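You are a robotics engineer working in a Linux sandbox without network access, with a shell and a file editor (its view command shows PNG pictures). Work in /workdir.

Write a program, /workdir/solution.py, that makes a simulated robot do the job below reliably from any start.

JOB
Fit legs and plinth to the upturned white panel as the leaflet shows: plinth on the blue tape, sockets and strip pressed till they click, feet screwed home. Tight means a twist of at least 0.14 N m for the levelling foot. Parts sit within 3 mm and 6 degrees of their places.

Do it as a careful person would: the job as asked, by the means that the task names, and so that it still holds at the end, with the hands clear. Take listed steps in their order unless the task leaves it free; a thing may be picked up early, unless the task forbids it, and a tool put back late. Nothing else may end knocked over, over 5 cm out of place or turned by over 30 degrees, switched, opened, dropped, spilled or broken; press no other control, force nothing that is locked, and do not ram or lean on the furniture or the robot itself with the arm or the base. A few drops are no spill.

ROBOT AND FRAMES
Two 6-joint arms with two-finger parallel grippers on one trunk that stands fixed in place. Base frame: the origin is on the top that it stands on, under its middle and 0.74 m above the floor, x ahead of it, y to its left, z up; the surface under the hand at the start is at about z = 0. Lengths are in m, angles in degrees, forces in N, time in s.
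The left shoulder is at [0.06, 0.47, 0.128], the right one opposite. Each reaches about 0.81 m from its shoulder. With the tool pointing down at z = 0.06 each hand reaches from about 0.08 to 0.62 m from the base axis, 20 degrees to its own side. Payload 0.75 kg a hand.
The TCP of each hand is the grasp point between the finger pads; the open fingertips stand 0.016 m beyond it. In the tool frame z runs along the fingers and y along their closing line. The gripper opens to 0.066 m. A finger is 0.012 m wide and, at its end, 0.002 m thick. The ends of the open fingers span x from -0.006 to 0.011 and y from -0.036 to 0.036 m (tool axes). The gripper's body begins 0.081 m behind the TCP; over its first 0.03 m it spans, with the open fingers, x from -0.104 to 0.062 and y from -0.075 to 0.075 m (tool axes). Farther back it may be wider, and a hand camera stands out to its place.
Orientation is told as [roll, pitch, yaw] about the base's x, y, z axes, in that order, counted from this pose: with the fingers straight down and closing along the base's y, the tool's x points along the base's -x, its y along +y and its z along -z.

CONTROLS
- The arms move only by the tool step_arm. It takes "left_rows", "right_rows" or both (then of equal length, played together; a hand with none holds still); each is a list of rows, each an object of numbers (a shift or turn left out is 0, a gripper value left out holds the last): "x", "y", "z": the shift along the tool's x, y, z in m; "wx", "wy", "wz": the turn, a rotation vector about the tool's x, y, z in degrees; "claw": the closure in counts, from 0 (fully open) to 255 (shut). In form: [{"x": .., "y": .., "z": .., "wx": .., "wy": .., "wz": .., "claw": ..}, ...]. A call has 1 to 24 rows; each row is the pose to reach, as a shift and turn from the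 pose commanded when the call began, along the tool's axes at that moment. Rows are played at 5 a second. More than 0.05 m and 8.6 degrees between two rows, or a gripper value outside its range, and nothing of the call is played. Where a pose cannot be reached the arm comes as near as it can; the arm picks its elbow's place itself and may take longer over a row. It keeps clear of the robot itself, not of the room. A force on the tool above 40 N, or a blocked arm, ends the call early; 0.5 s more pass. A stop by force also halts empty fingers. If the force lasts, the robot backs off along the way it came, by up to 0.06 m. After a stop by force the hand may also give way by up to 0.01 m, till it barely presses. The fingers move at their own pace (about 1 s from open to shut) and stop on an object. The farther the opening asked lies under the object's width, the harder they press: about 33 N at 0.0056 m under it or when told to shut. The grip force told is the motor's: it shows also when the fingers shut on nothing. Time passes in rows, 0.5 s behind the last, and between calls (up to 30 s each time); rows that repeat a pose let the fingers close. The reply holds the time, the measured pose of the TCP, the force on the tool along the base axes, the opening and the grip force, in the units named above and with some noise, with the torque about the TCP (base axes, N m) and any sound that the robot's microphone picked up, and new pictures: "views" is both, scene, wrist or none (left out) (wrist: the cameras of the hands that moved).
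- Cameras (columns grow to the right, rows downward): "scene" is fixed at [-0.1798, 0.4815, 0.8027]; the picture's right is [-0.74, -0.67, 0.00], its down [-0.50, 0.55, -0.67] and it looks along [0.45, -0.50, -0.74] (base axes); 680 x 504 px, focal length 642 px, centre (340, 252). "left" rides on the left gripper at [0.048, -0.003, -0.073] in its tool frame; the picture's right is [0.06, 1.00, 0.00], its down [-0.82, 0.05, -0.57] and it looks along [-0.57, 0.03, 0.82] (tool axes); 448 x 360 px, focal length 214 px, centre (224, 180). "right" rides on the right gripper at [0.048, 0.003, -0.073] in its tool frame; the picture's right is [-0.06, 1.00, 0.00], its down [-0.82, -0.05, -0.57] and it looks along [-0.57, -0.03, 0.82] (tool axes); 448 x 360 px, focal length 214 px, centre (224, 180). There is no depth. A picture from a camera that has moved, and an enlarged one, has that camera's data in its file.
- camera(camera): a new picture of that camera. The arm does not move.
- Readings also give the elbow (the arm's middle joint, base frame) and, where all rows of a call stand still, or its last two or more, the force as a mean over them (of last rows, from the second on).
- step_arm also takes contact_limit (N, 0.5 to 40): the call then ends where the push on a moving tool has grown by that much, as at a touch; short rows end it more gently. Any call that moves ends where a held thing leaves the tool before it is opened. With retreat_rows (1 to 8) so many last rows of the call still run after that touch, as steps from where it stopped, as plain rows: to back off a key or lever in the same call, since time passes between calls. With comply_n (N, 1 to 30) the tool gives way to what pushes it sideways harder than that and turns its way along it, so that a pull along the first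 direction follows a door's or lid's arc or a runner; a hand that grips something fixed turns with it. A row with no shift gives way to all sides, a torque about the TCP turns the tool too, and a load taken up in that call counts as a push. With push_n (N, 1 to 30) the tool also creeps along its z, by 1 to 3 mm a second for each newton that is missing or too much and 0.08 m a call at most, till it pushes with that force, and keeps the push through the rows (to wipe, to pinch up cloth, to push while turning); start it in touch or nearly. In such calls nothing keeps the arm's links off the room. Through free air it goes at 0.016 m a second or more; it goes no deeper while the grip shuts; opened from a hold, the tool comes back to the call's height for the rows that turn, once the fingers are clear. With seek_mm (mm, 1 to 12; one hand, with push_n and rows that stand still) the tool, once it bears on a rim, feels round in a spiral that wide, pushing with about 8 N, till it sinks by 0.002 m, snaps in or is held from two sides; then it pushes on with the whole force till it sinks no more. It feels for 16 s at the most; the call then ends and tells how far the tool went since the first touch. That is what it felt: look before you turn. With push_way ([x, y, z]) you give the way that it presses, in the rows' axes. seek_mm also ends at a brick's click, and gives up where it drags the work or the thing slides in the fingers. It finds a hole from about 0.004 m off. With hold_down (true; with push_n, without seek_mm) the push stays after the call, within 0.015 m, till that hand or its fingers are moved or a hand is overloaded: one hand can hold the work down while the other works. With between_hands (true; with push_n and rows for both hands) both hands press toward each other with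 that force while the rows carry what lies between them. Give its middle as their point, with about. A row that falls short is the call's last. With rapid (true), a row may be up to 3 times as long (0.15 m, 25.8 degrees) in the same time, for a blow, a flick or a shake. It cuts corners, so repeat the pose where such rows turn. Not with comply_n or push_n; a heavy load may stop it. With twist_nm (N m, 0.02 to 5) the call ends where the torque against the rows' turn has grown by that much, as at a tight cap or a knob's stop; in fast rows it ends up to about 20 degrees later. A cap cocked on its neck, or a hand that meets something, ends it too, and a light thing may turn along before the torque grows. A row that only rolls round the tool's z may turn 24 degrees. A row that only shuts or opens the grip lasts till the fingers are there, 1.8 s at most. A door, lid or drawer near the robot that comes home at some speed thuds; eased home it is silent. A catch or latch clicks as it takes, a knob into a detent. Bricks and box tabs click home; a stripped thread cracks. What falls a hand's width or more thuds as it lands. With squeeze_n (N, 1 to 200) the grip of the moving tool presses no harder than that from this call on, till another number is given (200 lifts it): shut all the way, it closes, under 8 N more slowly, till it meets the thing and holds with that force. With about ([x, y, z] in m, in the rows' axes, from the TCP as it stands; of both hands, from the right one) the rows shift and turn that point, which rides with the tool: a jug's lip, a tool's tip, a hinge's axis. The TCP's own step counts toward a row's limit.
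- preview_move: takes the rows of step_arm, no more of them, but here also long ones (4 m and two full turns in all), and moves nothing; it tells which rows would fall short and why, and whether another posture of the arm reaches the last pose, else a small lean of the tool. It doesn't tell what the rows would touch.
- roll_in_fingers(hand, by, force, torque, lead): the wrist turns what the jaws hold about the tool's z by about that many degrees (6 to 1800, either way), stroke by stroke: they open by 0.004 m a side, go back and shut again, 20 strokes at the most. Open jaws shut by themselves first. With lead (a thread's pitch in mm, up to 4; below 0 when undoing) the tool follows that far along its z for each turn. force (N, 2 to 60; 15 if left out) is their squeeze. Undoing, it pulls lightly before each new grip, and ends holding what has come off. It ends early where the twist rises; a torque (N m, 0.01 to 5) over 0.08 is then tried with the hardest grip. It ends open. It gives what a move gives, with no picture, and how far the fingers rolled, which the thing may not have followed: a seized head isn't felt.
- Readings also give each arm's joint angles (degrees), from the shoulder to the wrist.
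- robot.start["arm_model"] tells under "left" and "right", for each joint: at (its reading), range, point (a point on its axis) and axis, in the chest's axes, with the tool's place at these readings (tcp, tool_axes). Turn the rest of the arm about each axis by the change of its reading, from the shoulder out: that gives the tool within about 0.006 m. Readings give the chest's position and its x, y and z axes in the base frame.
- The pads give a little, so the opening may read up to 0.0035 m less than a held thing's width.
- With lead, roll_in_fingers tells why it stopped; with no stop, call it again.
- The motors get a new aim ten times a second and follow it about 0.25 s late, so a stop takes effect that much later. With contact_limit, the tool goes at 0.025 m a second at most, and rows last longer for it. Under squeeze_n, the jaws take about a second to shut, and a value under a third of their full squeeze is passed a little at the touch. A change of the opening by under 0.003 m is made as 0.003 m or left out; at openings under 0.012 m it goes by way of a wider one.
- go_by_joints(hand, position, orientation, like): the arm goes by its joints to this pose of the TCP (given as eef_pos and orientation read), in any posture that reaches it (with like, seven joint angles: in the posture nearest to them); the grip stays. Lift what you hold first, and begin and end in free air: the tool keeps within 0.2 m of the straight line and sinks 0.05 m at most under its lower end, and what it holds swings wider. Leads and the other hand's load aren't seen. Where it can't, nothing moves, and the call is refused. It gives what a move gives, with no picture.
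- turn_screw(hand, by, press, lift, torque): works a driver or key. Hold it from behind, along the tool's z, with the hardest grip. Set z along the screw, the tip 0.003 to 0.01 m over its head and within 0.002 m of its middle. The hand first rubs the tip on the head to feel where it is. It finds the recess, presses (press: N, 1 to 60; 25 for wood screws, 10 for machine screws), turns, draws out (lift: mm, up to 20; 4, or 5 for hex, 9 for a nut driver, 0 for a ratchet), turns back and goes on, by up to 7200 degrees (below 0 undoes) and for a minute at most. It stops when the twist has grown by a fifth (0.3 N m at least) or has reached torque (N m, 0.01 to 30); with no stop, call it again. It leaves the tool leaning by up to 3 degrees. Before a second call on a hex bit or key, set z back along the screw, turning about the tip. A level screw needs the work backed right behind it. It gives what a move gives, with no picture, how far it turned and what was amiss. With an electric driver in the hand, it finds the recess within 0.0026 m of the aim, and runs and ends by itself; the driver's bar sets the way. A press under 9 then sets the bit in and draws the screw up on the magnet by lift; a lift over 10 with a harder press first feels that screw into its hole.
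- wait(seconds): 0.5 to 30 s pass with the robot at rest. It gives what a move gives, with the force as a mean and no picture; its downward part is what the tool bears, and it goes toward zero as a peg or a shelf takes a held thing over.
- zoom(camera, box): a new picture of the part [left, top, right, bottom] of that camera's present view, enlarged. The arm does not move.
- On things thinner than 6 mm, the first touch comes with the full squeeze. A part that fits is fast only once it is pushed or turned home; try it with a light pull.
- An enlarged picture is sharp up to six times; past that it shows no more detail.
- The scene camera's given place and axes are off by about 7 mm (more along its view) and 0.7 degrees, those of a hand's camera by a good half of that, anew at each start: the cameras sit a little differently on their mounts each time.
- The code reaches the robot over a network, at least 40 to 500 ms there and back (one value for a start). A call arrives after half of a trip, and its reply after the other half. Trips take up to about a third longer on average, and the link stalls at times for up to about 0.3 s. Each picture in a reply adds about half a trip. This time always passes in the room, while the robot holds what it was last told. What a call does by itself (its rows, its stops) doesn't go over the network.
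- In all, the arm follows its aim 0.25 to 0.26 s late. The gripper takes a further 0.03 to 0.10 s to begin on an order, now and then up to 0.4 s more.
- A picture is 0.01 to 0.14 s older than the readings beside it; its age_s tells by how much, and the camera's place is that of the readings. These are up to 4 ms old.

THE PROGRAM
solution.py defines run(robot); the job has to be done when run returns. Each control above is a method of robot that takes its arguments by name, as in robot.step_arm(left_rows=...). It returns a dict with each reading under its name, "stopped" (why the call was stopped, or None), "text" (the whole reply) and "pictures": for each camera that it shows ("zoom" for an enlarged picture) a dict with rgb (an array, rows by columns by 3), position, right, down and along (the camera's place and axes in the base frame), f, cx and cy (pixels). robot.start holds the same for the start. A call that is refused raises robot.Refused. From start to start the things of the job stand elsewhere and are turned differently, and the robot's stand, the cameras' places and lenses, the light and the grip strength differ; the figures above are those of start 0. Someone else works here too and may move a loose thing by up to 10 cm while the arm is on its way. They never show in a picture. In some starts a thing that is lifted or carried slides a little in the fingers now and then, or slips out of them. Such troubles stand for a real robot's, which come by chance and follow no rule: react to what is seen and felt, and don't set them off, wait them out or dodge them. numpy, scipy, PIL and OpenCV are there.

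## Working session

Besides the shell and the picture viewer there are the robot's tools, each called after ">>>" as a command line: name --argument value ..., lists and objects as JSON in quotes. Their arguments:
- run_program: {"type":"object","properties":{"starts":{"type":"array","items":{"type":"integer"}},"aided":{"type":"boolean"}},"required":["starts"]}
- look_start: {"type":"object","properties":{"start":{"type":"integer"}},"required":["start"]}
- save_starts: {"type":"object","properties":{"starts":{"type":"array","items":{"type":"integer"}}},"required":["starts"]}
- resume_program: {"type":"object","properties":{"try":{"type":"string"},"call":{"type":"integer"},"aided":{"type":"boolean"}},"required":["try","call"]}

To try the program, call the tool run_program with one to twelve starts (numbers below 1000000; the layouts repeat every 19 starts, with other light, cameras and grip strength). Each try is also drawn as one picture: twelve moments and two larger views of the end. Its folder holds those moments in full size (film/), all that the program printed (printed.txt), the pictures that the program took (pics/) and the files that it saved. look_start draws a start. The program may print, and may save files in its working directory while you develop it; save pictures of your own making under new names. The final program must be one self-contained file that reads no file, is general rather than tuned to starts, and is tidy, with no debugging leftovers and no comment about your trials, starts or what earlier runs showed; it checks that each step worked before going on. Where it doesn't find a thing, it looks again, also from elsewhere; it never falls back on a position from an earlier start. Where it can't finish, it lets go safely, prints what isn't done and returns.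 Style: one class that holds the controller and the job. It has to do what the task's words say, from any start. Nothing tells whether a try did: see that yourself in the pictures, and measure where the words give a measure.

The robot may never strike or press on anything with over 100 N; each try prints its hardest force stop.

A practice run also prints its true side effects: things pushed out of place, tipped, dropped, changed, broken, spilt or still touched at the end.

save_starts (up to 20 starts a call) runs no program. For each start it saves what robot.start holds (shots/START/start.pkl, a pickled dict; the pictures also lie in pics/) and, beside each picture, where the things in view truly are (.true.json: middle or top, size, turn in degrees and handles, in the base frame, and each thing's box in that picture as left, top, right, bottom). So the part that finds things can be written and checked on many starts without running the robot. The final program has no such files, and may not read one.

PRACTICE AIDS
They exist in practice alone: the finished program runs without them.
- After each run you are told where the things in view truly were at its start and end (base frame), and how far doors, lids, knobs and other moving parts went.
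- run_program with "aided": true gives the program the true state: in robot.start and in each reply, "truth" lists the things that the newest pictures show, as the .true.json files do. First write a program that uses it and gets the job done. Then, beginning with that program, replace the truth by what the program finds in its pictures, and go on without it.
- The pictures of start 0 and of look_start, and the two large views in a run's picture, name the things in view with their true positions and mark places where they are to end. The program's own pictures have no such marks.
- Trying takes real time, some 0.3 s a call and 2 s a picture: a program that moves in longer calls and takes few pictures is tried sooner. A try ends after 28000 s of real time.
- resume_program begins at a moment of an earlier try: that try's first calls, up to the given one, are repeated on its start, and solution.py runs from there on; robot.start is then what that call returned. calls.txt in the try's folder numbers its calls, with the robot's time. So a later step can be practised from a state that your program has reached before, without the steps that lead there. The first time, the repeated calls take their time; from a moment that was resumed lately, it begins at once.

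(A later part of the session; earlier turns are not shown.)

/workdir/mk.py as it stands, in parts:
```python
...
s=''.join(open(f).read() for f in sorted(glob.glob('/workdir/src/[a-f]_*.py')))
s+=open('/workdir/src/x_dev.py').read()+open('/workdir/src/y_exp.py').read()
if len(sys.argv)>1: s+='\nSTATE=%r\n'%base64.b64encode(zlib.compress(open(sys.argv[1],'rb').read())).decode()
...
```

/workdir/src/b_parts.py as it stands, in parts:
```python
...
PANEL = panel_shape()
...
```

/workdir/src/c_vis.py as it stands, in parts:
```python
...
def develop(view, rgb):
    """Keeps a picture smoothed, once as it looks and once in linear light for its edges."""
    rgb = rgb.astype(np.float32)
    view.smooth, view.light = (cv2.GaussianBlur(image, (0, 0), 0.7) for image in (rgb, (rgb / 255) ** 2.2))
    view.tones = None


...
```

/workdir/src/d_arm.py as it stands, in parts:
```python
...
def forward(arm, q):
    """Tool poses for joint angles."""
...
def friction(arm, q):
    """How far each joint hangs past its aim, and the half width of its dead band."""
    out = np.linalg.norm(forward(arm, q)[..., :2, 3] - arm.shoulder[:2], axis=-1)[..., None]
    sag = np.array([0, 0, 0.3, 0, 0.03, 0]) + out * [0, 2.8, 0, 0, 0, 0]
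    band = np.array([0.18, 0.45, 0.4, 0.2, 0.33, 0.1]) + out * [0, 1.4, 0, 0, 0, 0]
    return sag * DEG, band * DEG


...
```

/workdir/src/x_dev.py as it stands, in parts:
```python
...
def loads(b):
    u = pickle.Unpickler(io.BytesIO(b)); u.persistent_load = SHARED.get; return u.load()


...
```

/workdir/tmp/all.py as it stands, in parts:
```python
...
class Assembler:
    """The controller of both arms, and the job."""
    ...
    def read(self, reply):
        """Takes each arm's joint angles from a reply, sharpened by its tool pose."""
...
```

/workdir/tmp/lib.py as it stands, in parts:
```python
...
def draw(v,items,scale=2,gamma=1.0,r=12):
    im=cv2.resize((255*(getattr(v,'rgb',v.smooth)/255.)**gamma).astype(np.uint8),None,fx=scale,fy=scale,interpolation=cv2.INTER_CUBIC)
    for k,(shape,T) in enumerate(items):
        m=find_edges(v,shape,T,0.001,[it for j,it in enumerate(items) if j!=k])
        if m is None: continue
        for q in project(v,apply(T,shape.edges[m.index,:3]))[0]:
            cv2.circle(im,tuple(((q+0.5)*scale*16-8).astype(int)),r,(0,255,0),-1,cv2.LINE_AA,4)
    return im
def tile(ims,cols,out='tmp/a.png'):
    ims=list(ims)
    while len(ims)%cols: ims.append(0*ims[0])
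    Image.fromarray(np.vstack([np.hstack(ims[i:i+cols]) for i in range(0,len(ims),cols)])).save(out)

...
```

>>> run_program --starts '[1,2,18]' --aided true

```text
start 1: the program ran to its end; ended at 213 s after 153 calls; force stops 0; side effects: none; picture: runs/014_start1/film.png
truly, at the start (base frame, m): slim unit floor panel middle [0.309, -0.052, 0.009], turned -177.0 degrees; square leg middle [0.303, 0.183, 0.06], turned -91.0 degrees; square leg middle [0.302, -0.243, 0.06], turned -92.0 degrees; square leg middle [0.304, 0.267, 0.06], turned -91.0 degrees; square leg middle [0.298, -0.327, 0.06], turned -92.0 degrees; red plinth collar middle [0.445, -0.249, 0.031], turned -92.0 degrees; red plinth collar middle [0.442, -0.333, 0.031], turned -92.0 degrees; notched green plinth middle [0.329, -0.418, 0.066], turned -2.0 degrees; vent grille middle [0.448, 0.223, 0.045], turned -91.0 degrees; leg socket middle [0.192, 0.126, 0.018], turned 155.0 degrees; levelling foot middle [0.375, 0.129, 0.014], turned 160.0 degrees; leg socket middle [0.167, -0.244, 0.018], turned -110.0 degrees; levelling foot middle [0.372, -0.246, 0.021], turned -92.0 degrees; leg socket middle [0.234, 0.268, 0.031], turned -91.0 degrees; levelling foot middle [0.374, 0.266, 0.021], turned -91.0 degrees; leg socket middle [0.228, -0.324, 0.031], turned -92.0 degrees
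truly, at the end (base frame, m): slim unit floor panel middle [0.309, -0.052, 0.009], turned -178.0 degrees; square leg middle [0.302, -0.243, 0.06], turned -92.0 degrees; square leg middle [0.304, 0.267, 0.06], turned -91.0 degrees; square leg middle [0.298, -0.327, 0.06], turned -92.0 degrees; red plinth collar middle [0.445, -0.249, 0.031], turned -92.0 degrees; red plinth collar middle [0.442, -0.333, 0.031], turned -92.0 degrees; notched green plinth middle [0.329, -0.418, 0.066], turned -2.0 degrees; leg socket middle [0.222, -0.126, 0.027], turned -178.0 degrees; leg socket middle [0.167, -0.244, 0.018], turned -110.0 degrees; levelling foot middle [0.372, -0.246, 0.021], turned -92.0 degrees; leg socket middle [0.216, 0.014, 0.027], turned -178.0 degrees; levelling foot middle [0.374, 0.266, 0.021], turned -91.0 degrees; leg socket middle [0.228, -0.324, 0.031], turned -92.0 degrees; levelling foot middle [0.368, -0.33, 0.021], turned -92.0 degrees; plinth sealing strip middle [0.34, 0.361, 0.041], turned -1.0 degrees; right leg parts board middle [0.333, -0.332, 0.018], turned -92.0 degrees
136 192s] step_arm stop=None text=["right joints allow a turn about the tool's z of: [200.0, -150.0]"]
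[137 193s] step_arm stop=None text=["right joints allow a turn about the tool's z of: [200.0, -150.0]"]
[138 194s] step_arm stop=None text=["right joints allow a turn about the tool's z of: [200.0, -150.0]"]
[139 196s] step_arm stop=None text=["right joints allow a turn about the tool's z of: [200.0, -150.0]"]
[140 197s] step_arm stop=None text=["right joints allow a turn about the tool's z of: [200.0, -150.0]"]
[140 197s] settle before=[ 0.1  1.3  0.8 -0.   0.1 -0.2] after=[-0.3 -0.1  0.1  0.2 -0.1 -0.1] nudges=4
[140 197s] hover at=[ 0.2  0.3 11.8] F=[-0.5  2.2 -0.2] width=34.7
[141 199s] step_arm stop=None text=["right joints allow a turn about the tool's z of: [200.0, -150.0]"]
[141 199s] down 6 at=[-0.4  0.9  5.3] F=[2.1 3.9 1. ] width=34.7
[142 200s] step_arm stop=None text=["right joints allow a turn about the tool's z of: [200.0, -150.0]"]
[142 200s] down 2 at=[-0.   1.2  1.1] F=[2.2 5.  0.3] width=34.7
[143 202s] step_arm stop=None text=["right joints allow a turn about the tool's z of: [200.0, -150.0]"]
[143 202s] press 6 at=[-0.8  1.1  0.3] F=[ 1.7 -2.7  1.4] width=34.7
[144 203s] step_arm stop=None text=["right joints allow a turn about the tool's z of: [200.0, -150.0]"]
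[144 203s] press 12 at=[-0.8  1.3 -1. ] F=[ 3.2  2.4 10.4] width=34.7
[145 204s] step_arm stop=None text=["right joints allow a turn about the tool's z of: [200.0, -150.0]", 'heard: snap']
[145 204s] press 18 at=[-0.6  0.8 -2.2] F=[ 5.  -0.9 20.2] width=34.7
[146 205s] step_arm stop=None text=["right joints allow a turn about the tool's z of: [200.0, -150.0]"]
[146 205s] press 24 at=[-0.7  0.9 -2.3] F=[ 4.5 -4.  30. ] width=34.7
[147 206s] step_arm stop=None text=["right joints allow a turn about the tool's z of: [200.0, -150.0]"]
[147 206s] press 30 at=[-0.8  0.9 -2.4] F=[ 4.9 -3.8 38.5] width=34.7
[148 208s] wait at=[-0.7  1.  -2.4] F=[ 5.3 -5.7 37.7] width=34.7
[149 209s] step_arm stop=None text=["right joints allow a turn about the tool's z of: [200.0, -150.0]"]
[149 209s] relax at=[-0.8  1.1 -2.5] F=[-0.5  3.7  2.7] width=34.7
[150 209s] sight held=0.9 n=169 slid=[-0.4 -0.4  0.4 -0.1  0.5  0.7] built=0.99 m=27 off=[-0.2 -1.3 -0.4  0.   0.  -0.2]
[151 211s] step_arm stop=None text=["right joints allow a turn about the tool's z of: [200.0, -150.0]"]
[152 213s] step_arm stop=None text=["right joints allow a turn about the tool's z of: [200.0, -150.0]"]
[153 213s] checkpoint

start 2: the program ran to its end; ended at 191 s after 139 calls; force stops 0; side effects: none; picture: runs/014_start2/film.png
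truly, at the start (base frame, m): slim unit floor panel middle [0.358, 0.01, 0.009], turned 90.0 degrees; square leg middle [0.3, 0.229, 0.06], turned -89.0 degrees; square leg middle [0.307, -0.181, 0.06], turned -89.0 degrees; square leg middle [0.298, 0.313, 0.06], turned -89.0 degrees; square leg middle [0.308, -0.265, 0.06], turned -89.0 degrees; red plinth collar middle [0.451, -0.18, 0.031], turned -89.0 degrees; red plinth collar middle [0.452, -0.264, 0.031], turned -89.0 degrees; notched green plinth middle [0.344, -0.355, 0.066], turned 1.0 degrees; vent grille middle [0.444, 0.274, 0.045], turned -89.0 degrees; leg socket middle [0.23, 0.227, 0.031], turned -89.0 degrees; levelling foot middle [0.37, 0.23, 0.021], turned -89.0 degrees; leg socket middle [0.237, -0.182, 0.031], turned -89.0 degrees; levelling foot middle [0.377, -0.181, 0.021], turned -89.0 degrees; leg socket middle [0.228, 0.311, 0.031], turned -89.0 degrees; levelling foot middle [0.368, 0.314, 0.021], turned -89.0 degrees; leg socket middle [0.238, -0.266, 0.031], turned -89.0 degrees
truly, at the end (base frame, m): slim unit floor panel middle [0.357, 0.01, 0.009], turned 90.0 degrees; square leg middle [0.3, 0.229, 0.06], turned -89.0 degrees; square leg middle [0.307, -0.181, 0.06], turned -89.0 degrees; square leg middle [0.298, 0.313, 0.06], turned -89.0 degrees; square leg middle [0.308, -0.265, 0.06], turned -89.0 degrees; red plinth collar middle [0.451, -0.18, 0.031], turned -89.0 degrees; red plinth collar middle [0.452, -0.264, 0.031], turned -89.0 degrees; notched green plinth middle [0.344, -0.355, 0.066], turned 1.0 degrees; vent grille middle [0.444, 0.274, 0.045], turned -89.0 degrees; leg socket middle [0.23, 0.227, 0.031], turned -89.0 degrees; levelling foot middle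 [0.37, 0.23, 0.021], turned -89.0 degrees; leg socket middle [0.427, -0.08, 0.027], turned -90.0 degrees; levelling foot middle [0.377, -0.181, 0.021], turned -89.0 degrees; leg socket middle [0.427, 0.1, 0.027], turned -90.0 degrees; levelling foot middle [0.368, 0.314, 0.021], turned -89.0 degrees; leg socket middle [0.238, -0.266, 0.031], turned -89.0 degrees
ht held=0.73 n=190 slid=[ 0.1 -0.  -0.1 -0.  -0.2  0. ] built=0.99 m=17 off=[ 0.3  0.5 -0.3  0.   0.1  0.2]
[123 172s] step_arm stop=None text=["right joints allow a turn about the tool's z of: [120.0, -220.0]"]
[124 173s] step_arm stop=None text=["right joints allow a turn about the tool's z of: [120.0, -220.0]"]
[125 174s] step_arm stop=None text=["right joints allow a turn about the tool's z of: [120.0, -220.0]"]
[126 175s] step_arm stop=None text=["right joints allow a turn about the tool's z of: [120.0, -220.0]"]
[126 175s] settle before=[ 0.3 -0.4  1.5  0.1  0.2  0.1] after=[-0.4  0.1  0.1 -0.   0.   0.1] nudges=3
[126 175s] hover at=[ 0.4  0.1 11.9] F=[4.9 3.3 0.2] width=34.9
[127 177s] step_arm stop=None text=["right joints allow a turn about the tool's z of: [120.0, -220.0]"]
[127 177s] down 6 at=[ 0.5 -0.7  5.5] F=[ 1.8  1.4 -1.8] width=34.9
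[128 179s] step_arm stop=None text=["right joints allow a turn about the tool's z of: [120.0, -220.0]"]
[128 179s] down 2 at=[ 0.4 -0.   1.2] F=[ 5.8  5.8 -0.5] width=34.9
[129 180s] step_arm stop=None text=["right joints allow a turn about the tool's z of: [120.0, -220.0]"]
[129 180s] press 6 at=[ 0.2 -0.5  0.8] F=[4.1 4.8 2. ] width=34.9
[130 181s] step_arm stop=None text=["right joints allow a turn about the tool's z of: [120.0, -220.0]"]
[130 181s] press 12 at=[ 0.2 -0.7  0.3] F=[1.5 1.8 7.8] width=34.9
[131 182s] step_arm stop=None text=["right joints allow a turn about the tool's z of: [120.0, -220.0]"]
[131 182s] press 18 at=[ 0.2 -0.7  0. ] F=[ 5.   3.4 15.2] width=34.9
[132 184s] step_arm stop=None text=["right joints allow a turn about the tool's z of: [120.0, -220.0]", 'heard: snap']
[132 184s] press 24 at=[ 0.2 -0.5 -1. ] F=[ 9.2  8.9 22.5] width=34.9
[133 185s] step_arm stop=None text=["right joints allow a turn about the tool's z of: [120.0, -220.0]"]
[133 185s] press 30 at=[ 0.1 -0.6 -1. ] F=[11.2 11.8 28.9] width=34.9
[134 186s] wait at=[ 0.2 -0.4 -1. ] F=[ 5.6  4.8 23.4] width=34.9
[135 188s] step_arm stop=None text=["right joints allow a turn about the tool's z of: [120.0, -220.0]"]
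[135 188s] relax at=[ 0.2 -0.3 -1. ] F=[5.5 5.8 1.4] width=34.9
[136 188s] sight held=0.72 n=189 slid=[ 0.1 -0.1  0.1 -0.2 -0.3  0.2] built=0.97 m=23 off=[ 0.1  0.8 -0.7  0.   0.   0. ]
[137 189s] step_arm stop=None text=["right joints allow a turn about the tool's z of: [120.0, -220.0]"]
[138 191s] step_arm stop=None text=["right joints allow a turn about the tool's z of: [120.0, -220.0]"]
[139 191s] checkpoint

start 18: the program ran to its end; ended at 199 s after 142 calls; force stops 0; side effects: none; picture: runs/014_start18/film.png
truly, at the start (base frame, m): slim unit floor panel middle [0.348, -0.021, 0.009], turned -90.0 degrees; square leg middle [0.315, 0.172, 0.06], turned -90.0 degrees; square leg middle [0.315, -0.232, 0.06], turned -90.0 degrees; square leg middle [0.315, 0.256, 0.06], turned -90.0 degrees; square leg middle [0.315, -0.316, 0.06], turned -90.0 degrees; red plinth collar middle [0.458, -0.232, 0.031], turned -90.0 degrees; red plinth collar middle [0.458, -0.316, 0.031], turned -90.0 degrees; notched green plinth middle [0.35, -0.406, 0.066], turned 0.0 degrees; vent grille middle [0.46, 0.214, 0.045], turned -90.0 degrees; leg socket middle [0.245, 0.172, 0.031], turned -90.0 degrees; levelling foot middle [0.385, 0.172, 0.021], turned -90.0 degrees; leg socket middle [0.173, -0.269, 0.018], turned 124.0 degrees; levelling foot middle [0.385, -0.232, 0.021], turned -90.0 degrees; leg socket middle [0.245, 0.256, 0.031], turned -90.0 degrees; levelling foot middle [0.385, 0.256, 0.021], turned -90.0 degrees; leg socket middle [0.167, -0.327, 0.019], turned -137.0 degrees
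truly, at the end (base frame, m): slim unit floor panel middle [0.344, -0.019, 0.009], turned -90.0 degrees; square leg middle [0.315, 0.172, 0.06], turned -90.0 degrees; square leg middle [0.315, -0.232, 0.06], turned -90.0 degrees; square leg middle [0.315, 0.256, 0.06], turned -90.0 degrees; square leg middle [0.315, -0.316, 0.06], turned -90.0 degrees; red plinth collar middle [0.458, -0.232, 0.031], turned -90.0 degrees; red plinth collar middle [0.458, -0.316, 0.031], turned -90.0 degrees; notched green plinth middle [0.35, -0.406, 0.066], turned 0.0 degrees; vent grille middle [0.46, 0.214, 0.045], turned -90.0 degrees; leg socket middle [0.273, 0.071, 0.027], turned -89.0 degrees; leg socket middle [0.173, -0.269, 0.018], turned 124.0 degrees; levelling foot middle [0.385, -0.232, 0.021], turned -90.0 degrees; leg socket middle [0.413, 0.071, 0.028], turned -90.0 degrees; levelling foot middle [0.385, 0.256, 0.021], turned -90.0 degrees; leg socket middle [0.167, -0.327, 0.019], turned -137.0 degrees; levelling foot middle [0.385, -0.316, 0.021], turned -90.0 degrees
 slid=[ 0.6 -0.3  0.5  0.1 -0.8  0.1] built=0.76 m=311 off=[-0.1  0.1  0.4  0.  -0.  -0. ]
[127 181s] step_arm stop=None text=["left joints allow a turn about the tool's z of: [240.0, -100.0]"]
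[127 181s] settle before=[-0.3  0.2 -0.3 -0.1  0.2  0.1] after=[-0.3  0.2 -0.3 -0.1  0.2  0.1] nudges=0
[128 181s] sight held=0.74 n=189 slid=[ 0.3 -0.  -0.1  0.  -0.9 -0. ] built=0.78 m=309 off=[-0.2  0.1  0.5  0.1 -0.1 -0. ]
[129 183s] step_arm stop=None text=["left joints allow a turn about the tool's z of: [240.0, -100.0]"]
[129 183s] settle before=[-0.1  0.4  0.3  0.1  0.  -0.1] after=[-0.1  0.4  0.3  0.1  0.  -0.1] nudges=0
[129 183s] hover at=[ 0.1  0.3 11.7] F=[-0.8  0.9 -1.8] width=34.8
[130 185s] step_arm stop=None text=["left joints allow a turn about the tool's z of: [240.0, -100.0]"]
[130 185s] down 6 at=[ 0.7 -0.3  7. ] F=[ 3.6 -5.9  2.5] width=34.8
[131 186s] step_arm stop=None text=["left joints allow a turn about the tool's z of: [240.0, -100.0]"]
[131 186s] down 2 at=[0.3 0.7 2.8] F=[ 0.4  3.1 -1.9] width=34.8
[132 188s] step_arm stop=None text=["left joints allow a turn about the tool's z of: [240.0, -100.0]"]
[132 188s] press 6 at=[-0.4  0.7  2.7] F=[ 2.4 -1.4  1.2] width=34.8
[133 189s] step_arm stop=None text=["left joints allow a turn about the tool's z of: [240.0, -100.0]"]
[133 189s] press 12 at=[-3.3  1.7 -0.1] F=[ 2.2 -2.6  2.8] width=34.8
[134 190s] step_arm stop=None text=["left joints allow a turn about the tool's z of: [240.0, -100.0]"]
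[134 190s] press 18 at=[-3.4  1.9 -0.6] F=[ 4.9 -5.6 14.3] width=34.8
[135 192s] step_arm stop=None text=["left joints allow a turn about the tool's z of: [240.0, -100.0]", 'heard: snap']
[135 192s] press 24 at=[-3.8  1.8 -1.9] F=[ 6.8 -9.8 20.8] width=34.8
[136 193s] step_arm stop=None text=["left joints allow a turn about the tool's z of: [240.0, -100.0]"]
[136 193s] press 30 at=[-3.9  1.5 -2.1] F=[ 7.2 -9.6 30.2] width=34.8
[137 194s] wait at=[-3.9  1.5 -2.1] F=[ 8.5 -9.8 28.6] width=34.8
[138 196s] step_arm stop=None text=["left joints allow a turn about the tool's z of: [240.0, -100.0]"]
[138 196s] relax at=[-3.7  1.8 -1.8] F=[ 3.4 -4.2 -0.2] width=34.8
[139 196s] sight held=0.76 n=188 slid=[ 0.1  0.1  0.1  0.4  0.1 -0.1] built=0.65 m=182 off=[-2.2 -0.6  1.2  0.  -0.1  0.5]
[140 197s] step_arm stop=None text=["left joints allow a turn about the tool's z of: [240.0, -100.0]"]
[141 199s] step_arm stop=None text=["left joints allow a turn about the tool's z of: [240.0, -100.0]"]
[142 199s] checkpoint
```

```bash
cd /workdir && for k in 1 2 18; do echo == $k; grep -v "joints allow" runs/014_start$k/printed.txt | grep -v "press\|wait\|relax\|down" | cut -c1-420; done; head -5 runs/014_start2/calls.txt; tail -3 runs/014_start2/calls.txt; ls runs/014_start2
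cat > tmp/dl.py <<'E'
exec(open('/workdir/tmp/lib.py').read())
exec(open('/workdir/src/x_dev.py').read())
def load(run):
    log,views=loads(open(f'/workdir/runs/{run}/log.pkl','rb').read())
    for v in views: develop(v,v.rgb)
    return log,views
def state(run,n=None):
    f=sorted(glob.glob(f'/workdir/runs/{run}/state_*.pkl'))[-1] if n is None else f'/workdir/runs/{run}/state_{n:04d}.pkl'
    A=Assembler.__new__(Assembler); A.__dict__.update(loads(open(f,'rb').read())); A.note=lambda *a,**k:None; return A
def shown(v,scale=1,gamma=1,r=None):
    items=getattr(v,'items',None)
    if items is None: items=[(k,T) for k,T,s in v.state[1]]+([(PANEL,v.state[0])] if v.state[0] is not None else [])
    im=draw(v,items,scale,gamma,r or int(8+3*scale)); cv2.putText(im,str(v.n),(4,16),0,0.6,(255,255,0),2); return im
E
export OMP_NUM_THREADS=1 OPENBLAS_NUM_THREADS=1; python3 - <<'E'
exec(open('tmp/dl.py').read())
ims=[]
for k in (1,2,18):
    log,views=load(f'014_start{k}'); ims+=[shown(v,1,0.7) for v in (views[26],views[28],views[31],views[33])]
tile(ims,4)
E
```

```text
== 1
[82 91s] parts n=17 p=[('plinth', np.float64(0.84)), ('strip', np.float64(0.75)), ('grille', np.float64(0.87)), ('collar', np.float64(0.91)), ('collar', np.float64(0.88)), ('leg', np.float64(0.77)), ('leg', np.float64(0.75)), ('leg', np.float64(0.73)), ('leg', np.float64(0.71)), ('socket', np.float64(0.79)), ('socket', np.float64(0.76)), ('socket', np.float64(0.66)), ('socket', np.float64(0.62)), ('foot', np.float64(
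[82 91s] checkpoint
[82 91s] move cost=0.03 arm=left at=[232.3 270.9  21.9] to=[215.4  16.1  18. ]
[84 114s] pick look merit=0.81 moved=[ 0.3 -0.6 -1.1  0.1 -0.2 -0.4]
[93 126s] gripped width=34.7 miss=[-0.9  0.3 -0.   0.1 -0.2 -0.1]
[97 134s] sight held=0.75 n=193 slid=[ 0.3 -0.1  0.  -0.2  0.1  0. ] built=0.99 m=86 off=[ 0.1  0.1 -0.1 -0.1  0.   0. ]
[104 143s] settle before=[ 0.4 -0.9  0.4  0.1  0.1 -0.1] after=[ 0.4 -0.3 -0.1  0.2  0.1 -0. ] nudges=6
[105 143s] sight held=0.73 n=193 slid=[-0. -0.  0. -0. -0. -0.] built=0.99 m=78 off=[ 0.1  0.3 -0.2 -0.1  0.1  0. ]
[109 148s] settle before=[-0.2 -0.9  1.7  0.   0.1 -0.1] after=[-0.2  0.4 -0.1  0.  -0.1 -0.1] nudges=3
[109 148s] hover at=[ 0.4 -0.2 12.1] F=[ 1.3 -1.7 -1. ] width=34.7
[119 160s] sight held=0.69 n=193 slid=[ 0.1 -0.2  0.3 -0.6 -0.3  0.3] built=0.99 m=66 off=[ 0.   0.2  0.2 -0.1  0.1 -0.1]
[122 164s] checkpoint
[122 164s] move cost=1.09 arm=right at=[193.1 132.8   9.8] to=[ 222.8 -123.7   18. ]
[126 176s] pick look merit=0.79 moved=[ 0.4  1.6 -1.9  2.7  0.4  0.3]
[129 182s] gripped width=34.7 miss=[ 0.1  0.8 -0.1 -0.   0.  -0. ]
[132 188s] sight held=0.73 n=168 slid=[-0.5 -0.2 -0.9  0.3  0.3 -0.3] built=0.99 m=34 off=[-0.4 -0.9 -0.3  0.   0.  -0.1]
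[134 191s] settle before=[-0.6  0.8  1.3 -0.1 -0.1 -0.1] after=[-0.2  0.3  1.  -0.   0.1 -0.1] nudges=1
[135 191s] sight held=0.85 n=172 slid=[-0.1 -1.   0.1 -0.5  0.  -0.2] built=0.99 m=30 off=[-0.4 -0.6 -0.3  0.   0.  -0.1]
[140 197s] settle before=[ 0.1  1.3  0.8 -0.   0.1 -0.2] after=[-0.3 -0.1  0.1  0.2 -0.1 -0.1] nudges=4
[140 197s] hover at=[ 0.2  0.3 11.8] F=[-0.5  2.2 -0.2] width=34.7
[150 209s] sight held=0.9 n=169 slid=[-0.4 -0.4  0.4 -0.1  0.5  0.7] built=0.99 m=27 off=[-0.2 -1.3 -0.4  0.   0.  -0.2]
[153 213s] checkpoint
== 2
[82 90s] parts n=17 p=[('plinth', np.float64(0.86)), ('strip', np.float64(0.41)), ('grille', np.float64(0.78)), ('collar', np.float64(0.85)), ('collar', np.float64(0.84)), ('leg', np.float64(0.68)), ('leg', np.float64(0.67)), ('leg', np.float64(0.66)), ('leg', np.float64(0.64)), ('socket', np.float64(0.77)), ('socket', np.float64(0.73)), ('socket', np.float64(0.72)), ('socket', np.float64(0.63)), ('foot', np.float64(
[82 90s] checkpoint
[82 90s] move cost=0.04 arm=left at=[227.  312.6  21.6] to=[428.2 103.1  18. ]
[84 111s] pick look merit=0.78 moved=[ 0.  -0.   0.3 -1.9  0.1 -0.8]
[87 116s] gripped width=34.9 miss=[-0.4 -0.3 -0.6  0.2 -0.1  0.4]
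[90 124s] sight held=0.6 n=192 slid=[-0.4  0.7 -0.3  0.3  1.  -0.1] built=1.0 m=10 off=[-0.6 -0.2 -0.1  0.   0.  -0. ]
[91 126s] settle before=[-0.   0.4  0.5  0.  -0.   0.1] after=[-0.   0.4  0.5  0.  -0.   0.1] nudges=0
[92 126s] sight held=0.58 n=192 slid=[-0.2  0.1  0.6  0.   0.3 -0.1] built=1.0 m=10 off=[-0.4  0.  -0.2 -0.   0.   0. ]
[94 128s] settle before=[ 1.   0.1 -0.5 -0.1  0.2  0. ] after=[ 0.4  0.1 -0.2 -0.1 -0.1  0. ] nudges=1
[94 128s] hover at=[-0.4  0.1 12.2] F=[ 0.9 -2.  -0.5] width=34.9
[104 141s] sight held=0.6 n=186 slid=[-0.2 -0.1 -0.1 -0.2  1.6  0.3] built=0.99 m=17 off=[-0.1  0.3 -0.3  0.   0.   0.1]
[107 144s] checkpoint
[107 144s] move cost=0.06 arm=right at=[ 239.8 -179.6   26.7] to=[429.9 -76.9  18. ]
[110 153s] pick look merit=0.86 moved=[-0.6 -0.3 -5.8 -0.   0.8 -0.3]
[113 158s] gripped width=34.9 miss=[-0.6 -0.3  0.8 -0.  -0.  -0.2]
[116 164s] sight held=0.73 n=191 slid=[ 0.2 -0.4  0.3  0.   0.5 -0. ] built=0.99 m=18 off=[ 0.1  0.3 -0.2  0.   0.   0.1]
[121 170s] settle before=[-1.   0.1 -2.2 -0.  -0.1  0.2] after=[-0.  -0.   1.1  0.3 -0.1 -0.1] nudges=4
[122 170s] sight held=0.73 n=190 slid=[ 0.1 -0.  -0.1 -0.  -0.2  0. ] built=0.99 m=17 off=[ 0.3  0.5 -0.3  0.   0.1  0.2]
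[126 175s] settle before=[ 0.3 -0.4  1.5  0.1  0.2  0.1] after=[-0.4  0.1  0.1 -0.   0.   0.1] nudges=3
[126 175s] hover at=[ 0.4  0.1 11.9] F=[4.9 3.3 0.2] width=34.9
[136 188s] sight held=0.72 n=189 slid=[ 0.1 -0.1  0.1 -0.2 -0.3  0.2] built=0.97 m=23 off=[ 0.1  0.8 -0.7  0.   0.   0. ]
[139 191s] checkpoint
== 18
[82 96s] parts n=17 p=[('plinth', np.float64(0.81)), ('strip', np.float64(0.83)), ('grille', np.float64(0.91)), ('collar', np.float64(0.88)), ('collar', np.float64(0.86)), ('leg', np.float64(0.72)), ('leg', np.float64(0.69)), ('leg', np.float64(0.67)), ('leg', np.float64(0.59)), ('socket', np.float64(0.79)), ('socket', np.float64(0.77)), ('socket', np.float64(0.72)), ('socket', np.float64(0.62)), ('foot', np.float64(
[82 96s] checkpoint
[82 96s] move cost=0.05 arm=left at=[242.6 259.1  21.5] to=[417.   73.5  18. ]
[84 118s] pick look merit=0.78 moved=[ 0.8 -0.4 -1.   0.2  0.1 -0.1]
[87 123s] gripped width=34.8 miss=[ 0.2  0.3 -0.4  0.  -0.1  0.1]
[90 129s] sight held=0.69 n=192 slid=[-0.5 -0.1  1.1  0.2  2.  -0.2] built=1.0 m=11 off=[-0.2 -0.   0.1  0.   0.   0. ]
[97 138s] settle before=[ 1.4  0.  -0.1 -0.   0.1 -0.2] after=[ 0.9  0.9  0.8 -0.2  0.2  0.1] nudges=6
[98 138s] sight held=0.71 n=192 slid=[-0.6  0.1  0.2  0.3  1.2  0.1] built=0.99 m=19 off=[-0.2 -0.1 -0.  -0.  -0.   0. ]
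[105 147s] settle before=[ 1.6  1.   0.8 -0.1  0.2  0. ] after=[ 1.1  0.9  0.9 -0.   0.5 -0. ] nudges=6
[105 147s] hover at=[-1.4  0.9 11.2] F=[-4.9  4.5 -3.4] width=34.8
[115 161s] sight held=0.69 n=190 slid=[ 0.  -0.1  0.3 -0.6 -0.3  0.3] built=0.99 m=18 off=[-0.1 -0.1 -0.  -0.  -0.   0. ]
[118 165s] checkpoint
[118 165s] move cost=0.31 arm=left at=[243.2 175.1  21.3] to=[277.   72.8  18. ]
[120 169s] pick look merit=0.86 moved=[ 0.5 -1.1 -1.  -0.7 -0.5 -0.2]
[123 174s] gripped width=34.8 miss=[ 0.4  0.4 -1.5  0.2 -0.2  0.1]
[126 179s] sight held=0.77 n=189 slid=[ 0.6 -0.3  0.5  0.1 -0.8  0.1] built=0.76 m=311 off=[-0.1  0.1  0.4  0.  -0.  -0. ]
[127 181s] settle before=[-0.3  0.2 -0.3 -0.1  0.2  0.1] after=[-0.3  0.2 -0.3 -0.1  0.2  0.1] nudges=0
[128 181s] sight held=0.74 n=189 slid=[ 0.3 -0.  -0.1  0.  -0.9 -0. ] built=0.78 m=309 off=[-0.2  0.1  0.5  0.1 -0.1 -0. ]
[129 183s] settle before=[-0.1  0.4  0.3  0.1  0.  -0.1] after=[-0.1  0.4  0.3  0.1  0.  -0.1] nudges=0
[129 183s] hover at=[ 0.1  0.3 11.7] F=[-0.8  0.9 -1.8] width=34.8
[139 196s] sight held=0.76 n=188 slid=[ 0.1  0.1  0.1  0.4  0.1 -0.1] built=0.65 m=182 off=[-2.2 -0.6  1.2  0.  -0.1  0.5]
[142 199s] checkpoint
1 1.9 s go_by_joints
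2 3.5 s go_by_joints
3 5.4 s go_by_joints
4 6.4 s wait
5 6.5 s camera
137 188.9 s step_arm
138 191.1 s step_arm
139 191.1 s camera
calls.txt
film
film.png
log.pkl
pics
printed.txt
solution.py
state_0082.pkl
state_0107.pkl
state_0139.pkl
```

View /workdir/tmp/a.png

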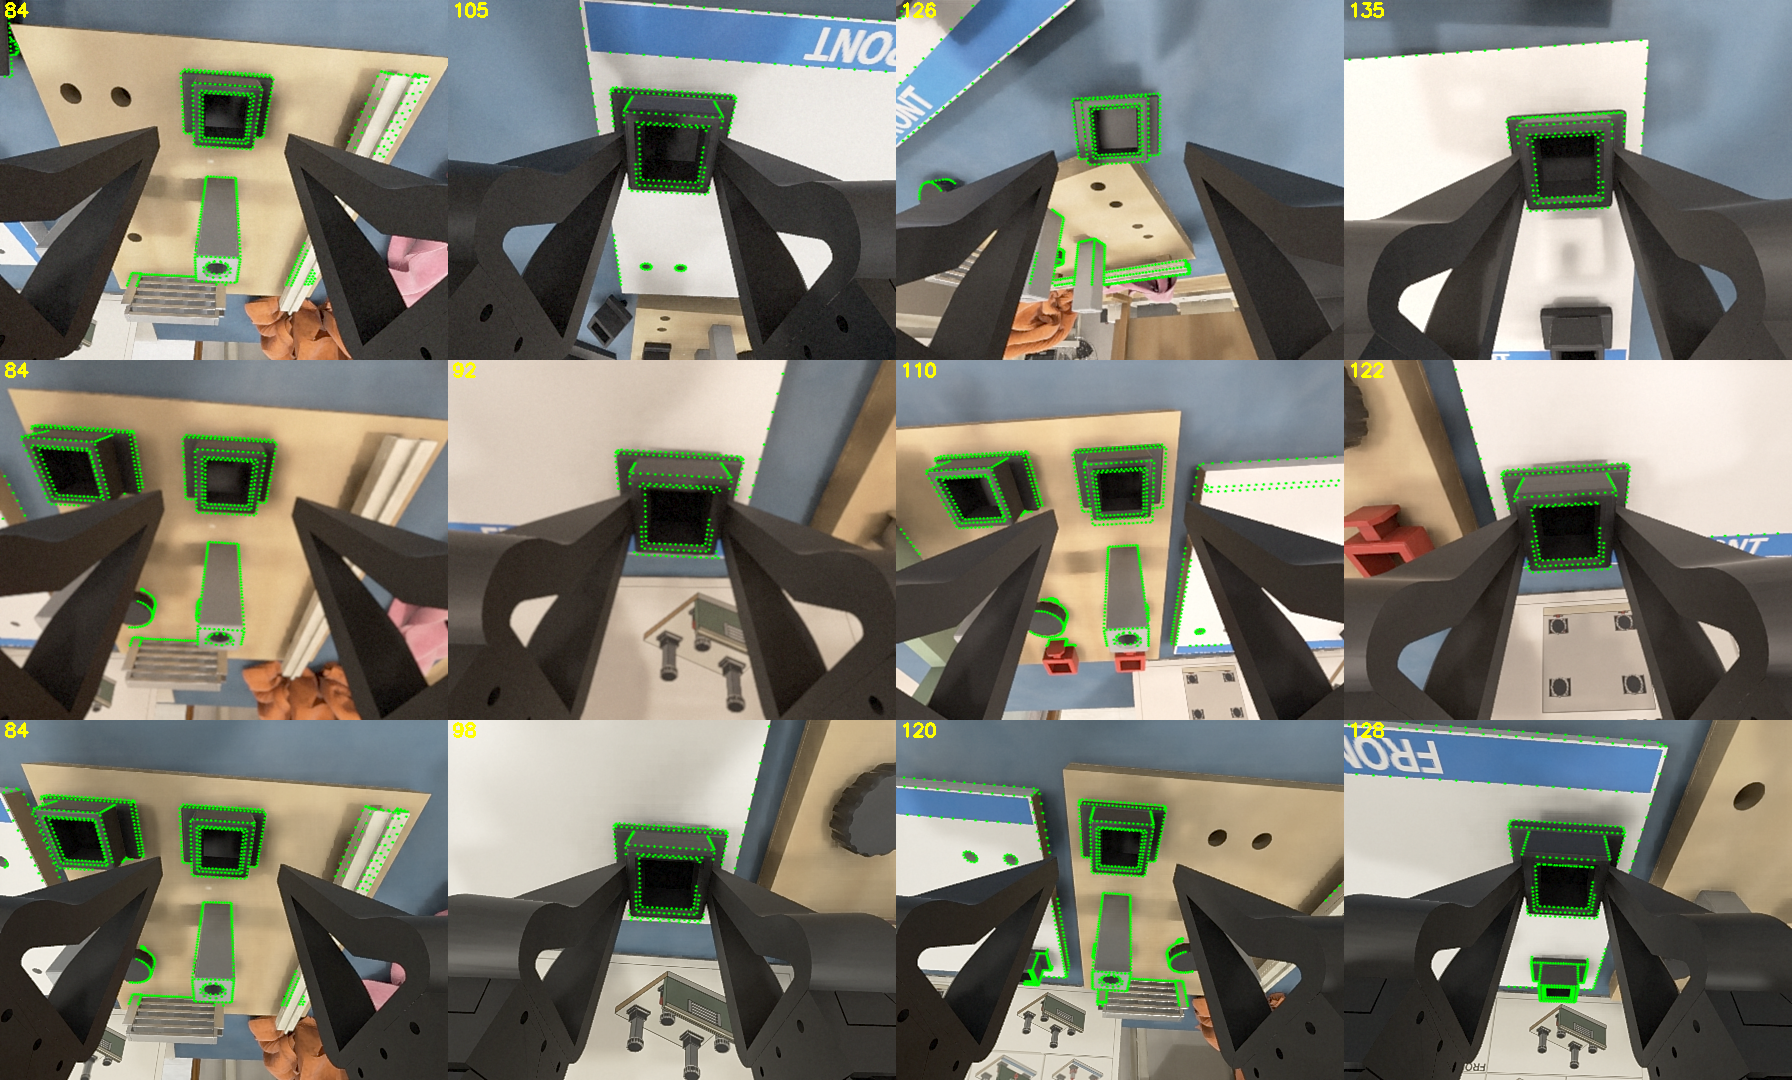

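```bash
cd /workdir && export OMP_NUM_THREADS=1 OPENBLAS_NUM_THREADS=1; python3 - <<'E'
exec(open('tmp/dl.py').read())
np.set_printoptions(precision=2)
for k,h,rng in ((18,'left',range(89,108)),(1,'left',range(96,112)),(2,'right',range(115,129))):
    log,views=load(f'014_start{k}'); A=state(f'014_start{k}'); a=A.arms[h]; q0=None
    for n,c,kw,r,st in log:
        if n in rng:
            q,aim=st[h]; 
            if q0 is None: q0=[s for m,_,_,_,s in log if m>=rng[3]][0][h][0]; print(k,np.degrees(q0),np.degrees(friction(a,q0)))
            print(n,len(kw.get(h+'_rows',[])),'q',np.degrees(q-q0),'q-aim-sag',np.degrees(q-aim-friction(a,q)[0]),(forward(a,q)-forward(a,q0))[:3,3]*1000)
E
```

```text
18 [-46.59  41.96  58.13  -4.74  79.92 -46.93] [[0.   1.51 0.3  0.   0.03 0.  ]
 [0.18 1.21 0.4  0.2  0.33 0.1 ]]
89 15 q [-0.79 -2.04  1.87  1.51 -0.94 -0.59] q-aim-sag [-0.17 -0.24  0.62  0.03 -0.16 -0.02] [-3.6   0.58  9.19]
91 6 q [-0.06 -0.36  0.58 -0.24 -0.21 -0.11] q-aim-sag [-0.08 -0.15  0.25 -0.06 -0.   -0.29] [-2.    0.06  0.46]
92 3 q [0. 0. 0. 0. 0. 0.] q-aim-sag [-0.02  0.2  -0.33  0.18  0.21 -0.18] [0. 0. 0.]
93 3 q [ 0.01 -0.01  0.27 -0.07 -0.24  0.02] q-aim-sag [-0.02  0.27 -0.2   0.18  0.05 -0.24] [-0.34  0.11 -1.21]
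94 3 q [-0.01 -0.16  0.68 -0.13 -0.5   0.38] q-aim-sag [-0.04  0.21  0.18  0.16 -0.22  0.05] [-1.1   0.41 -1.95]
95 3 q [ 0.   -0.2   0.44 -0.2  -0.16  0.22] q-aim-sag [-0.04  0.18  0.08  0.11  0.01 -0.02] [-1.27  0.35 -0.31]
96 3 q [ 0.04 -0.24  0.26 -0.27 -0.34  0.29] q-aim-sag [-0.01  0.14 -0.05  0.04 -0.15  0.07] [-0.13 -0.6   0.98]
97 3 q [ 0.04 -0.23  0.53 -0.24 -0.09  0.29] q-aim-sag [-0.01  0.14  0.19  0.03  0.05  0.11] [-1.54  0.92 -0.5 ]
99 3 q [ 0.42  0.24 -0.02 -1.3   0.57  0.89] q-aim-sag [-0.05 -0.24  0.6  -0.03 -0.15  0.02] [-1.78  1.07 -1.73]
100 3 q [ 0.57  0.44 -0.55 -1.34  0.84  1.  ] q-aim-sag [ 0.11 -0.04  0.07 -0.07  0.12  0.13] [ 0.    1.11 -0.92]
101 3 q [ 0.33  0.54 -0.62 -1.15  0.49  0.83] q-aim-sag [-0.09  0.04  0.02  0.1  -0.19  0.01] [-0.22 -0.94 -1.54]
102 3 q [ 0.39  0.5  -0.35 -1.25  0.6   0.92] q-aim-sag [-0.08  0.03  0.29  0.05 -0.17  0.09] [-1.11  0.29 -2.56]
103 3 q [ 0.44  0.46 -0.32 -1.36  0.48  0.8 ] q-aim-sag [-0.06 -0.01  0.43 -0.06 -0.34 -0.01] [-0.81  0.07 -2.22]
104 3 q [ 0.43  0.48 -0.36 -1.03  0.55  0.82] q-aim-sag [-0.09  0.    0.51  0.23 -0.37 -0.02] [-0.17  0.84 -2.32]
105 3 q [ 0.56  0.44 -0.36 -1.6   0.84  1.02] q-aim-sag [ 0.03 -0.03  0.61 -0.24 -0.15  0.16] [-1.31  1.02 -1.82]
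106 7 q [ 0.44  0.42  0.06 -1.32 -0.04  0.82] q-aim-sag [-0.02 -0.36  0.05 -0.05  0.16 -0.09] [-0.6   0.05 -3.83]
107 8 q [ 0.43  0.31  0.24 -1.32 -0.43  0.83] q-aim-sag [-0.03 -0.67 -0.18 -0.04  0.37 -0.12] [-0.13 -0.51 -3.75]
1 [-70.69  29.82  79.58  -2.02  69.95  13.26] [[0.   1.36 0.3  0.   0.03 0.  ]
 [0.18 1.13 0.4  0.2  0.33 0.1 ]]
96 2 q [-0.21 -0.8  -0.24 -0.17  1.16 -0.15] q-aim-sag [-0.18 -0.15  0.61  0.1  -0.18 -0.34] [-2.9   1.04  7.98]
98 5 q [-0.21 -0.03 -0.01 -0.07  0.12 -0.14] q-aim-sag [-0.07 -0.01  0.09 -0.06  0.04 -0.16] [-2.03 -0.31  0.27]
99 3 q [0. 0. 0. 0. 0. 0.] q-aim-sag [ 0.14  0.02  0.1   0.01 -0.08 -0.02] [0. 0. 0.]
100 3 q [-0.19 -0.02 -0.18  0.08  0.45 -0.02] q-aim-sag [ 0.01 -0.   -0.04  0.1   0.34 -0.04] [-1.49  0.18  1.06]
101 3 q [-0.02 -0.01 -0.17 -0.07  0.05  0.2 ] q-aim-sag [ 0.16  0.   -0.06 -0.02  0.09  0.16] [-0.18 -0.82  0.97]
102 3 q [-0.23 -0.05 -0.16  0.01  0.23 -0.07] q-aim-sag [ 0.01 -0.03 -0.08  0.04  0.26 -0.03] [-1.78 -0.68  1.18]
103 3 q [-0.23  0.    0.1   0.03 -0.27 -0.11] q-aim-sag [-0.03  0.01  0.16  0.07 -0.19 -0.11] [-1.59 -0.97 -0.52]
104 3 q [-0.11 -0.02 -0.11 -0.17  0.23  0.07] q-aim-sag [ 0.06 -0.01  0.02 -0.11  0.18  0.02] [-1.44 -0.29  0.76]
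106 3 q [-0.28  0.29 -0.03  0.04 -0.2  -0.24] q-aim-sag [-0.11  0.2   0.01  0.01 -0.08 -0.22] [-1.95 -1.18 -2.31]
107 3 q [-0.26  0.26 -0.04  0.2  -0.09 -0.27] q-aim-sag [-0.09  0.17 -0.    0.17  0.03 -0.24] [-1.45 -0.68 -2.04]
108 3 q [-0.23  0.25 -0.05  0.07 -0.09 -0.18] q-aim-sag [-0.1   0.23 -0.01  0.11  0.03 -0.25] [-1.59 -0.82 -1.87]
109 3 q [-0.11  0.09 -0.07 -0.01 -0.15 -0.  ] q-aim-sag [-0.01  0.13 -0.03  0.04 -0.01 -0.14] [-0.68 -1.03 -0.43]
110 7 q [-0.13  0.6   0.53  0.02 -1.06 -0.05] q-aim-sag [ 0.04  0.09  0.07 -0.01 -0.02 -0.03] [-0.9  -0.43 -7.71]
111 5 q [-0.2   1.12  0.51  0.13 -1.48 -0.15] q-aim-sag [-0.03  0.32 -0.27  0.11  0.16 -0.13] [ -0.83  -1.31 -12.  ]
2 [46.16 42.53 57.31 -0.5  81.42 48.12] [[0.   1.51 0.3  0.   0.03 0.  ]
 [0.18 1.2  0.4  0.2  0.33 0.1 ]]
115 17 q [ 0.33 -0.   -0.82 -0.31  0.96  0.53] q-aim-sag [ 0.16  0.65 -0.51  0.03  0.28  0.17] [-1.28  1.57  4.32]
117 5 q [-0.01  0.02 -0.14 -0.04  0.12  0.2 ] q-aim-sag [-0.04  0.01 -0.46 -0.09  0.34  0.19] [ 0.28 -0.02  0.54]
118 3 q [0. 0. 0. 0. 0. 0.] q-aim-sag [-0.03 -0.   -0.32 -0.05  0.22 -0.01] [0. 0. 0.]
119 3 q [-0.01 -0.06  0.77 -0.   -0.64 -0.  ] q-aim-sag [-0.05 -0.06  0.32 -0.08 -0.33 -0.02] [-0.68 -0.86 -3.4 ]
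120 3 q [0.12 0.14 0.16 0.18 0.05 0.09] q-aim-sag [ 0.06  0.11 -0.11  0.09  0.19  0.07] [-1.97  0.42 -2.1 ]
121 3 q [ 0.11  0.15  0.26 -0.21 -0.2   0.08] q-aim-sag [ 0.1   0.17 -0.08 -0.25  0.05  0.09] [-0.71 -0.21 -2.73]
123 3 q [ 0.12  0.08  0.67 -0.11 -0.55  0.12] q-aim-sag [-0.03  0.17 -0.    0.05  0.08  0.01] [-1.29 -0.31 -4.18]
124 3 q [ 0.1   0.05  0.79 -0.09 -0.95  0.11] q-aim-sag [-0.04  0.14  0.12  0.07 -0.32  0.01] [-0.64  0.25 -4.58]
125 3 q [ 0.12  0.03  0.44 -0.29 -0.43  0.09] q-aim-sag [-0.04  0.17 -0.18 -0.11  0.07 -0.01] [-0.41 -0.22 -2.52]
126 3 q [ 0.11 -0.02  0.58 -0.12 -0.64  0.12] q-aim-sag [-0.06  0.16 -0.13  0.01 -0.05  0.01] [-0.67  0.21 -2.79]
127 7 q [ 0.09 -0.    1.79 -0.23 -2.02  0.23] q-aim-sag [-0.06 -0.2   0.48 -0.07 -0.47  0.12] [-0.66 -0.64 -9.19]
128 5 q [ 0.11  0.4   1.88 -0.15 -2.44  0.03] q-aim-sag [-0.03 -0.01  0.17  0.   -0.28 -0.07] [ -0.68  -0.01 -13.48]
```

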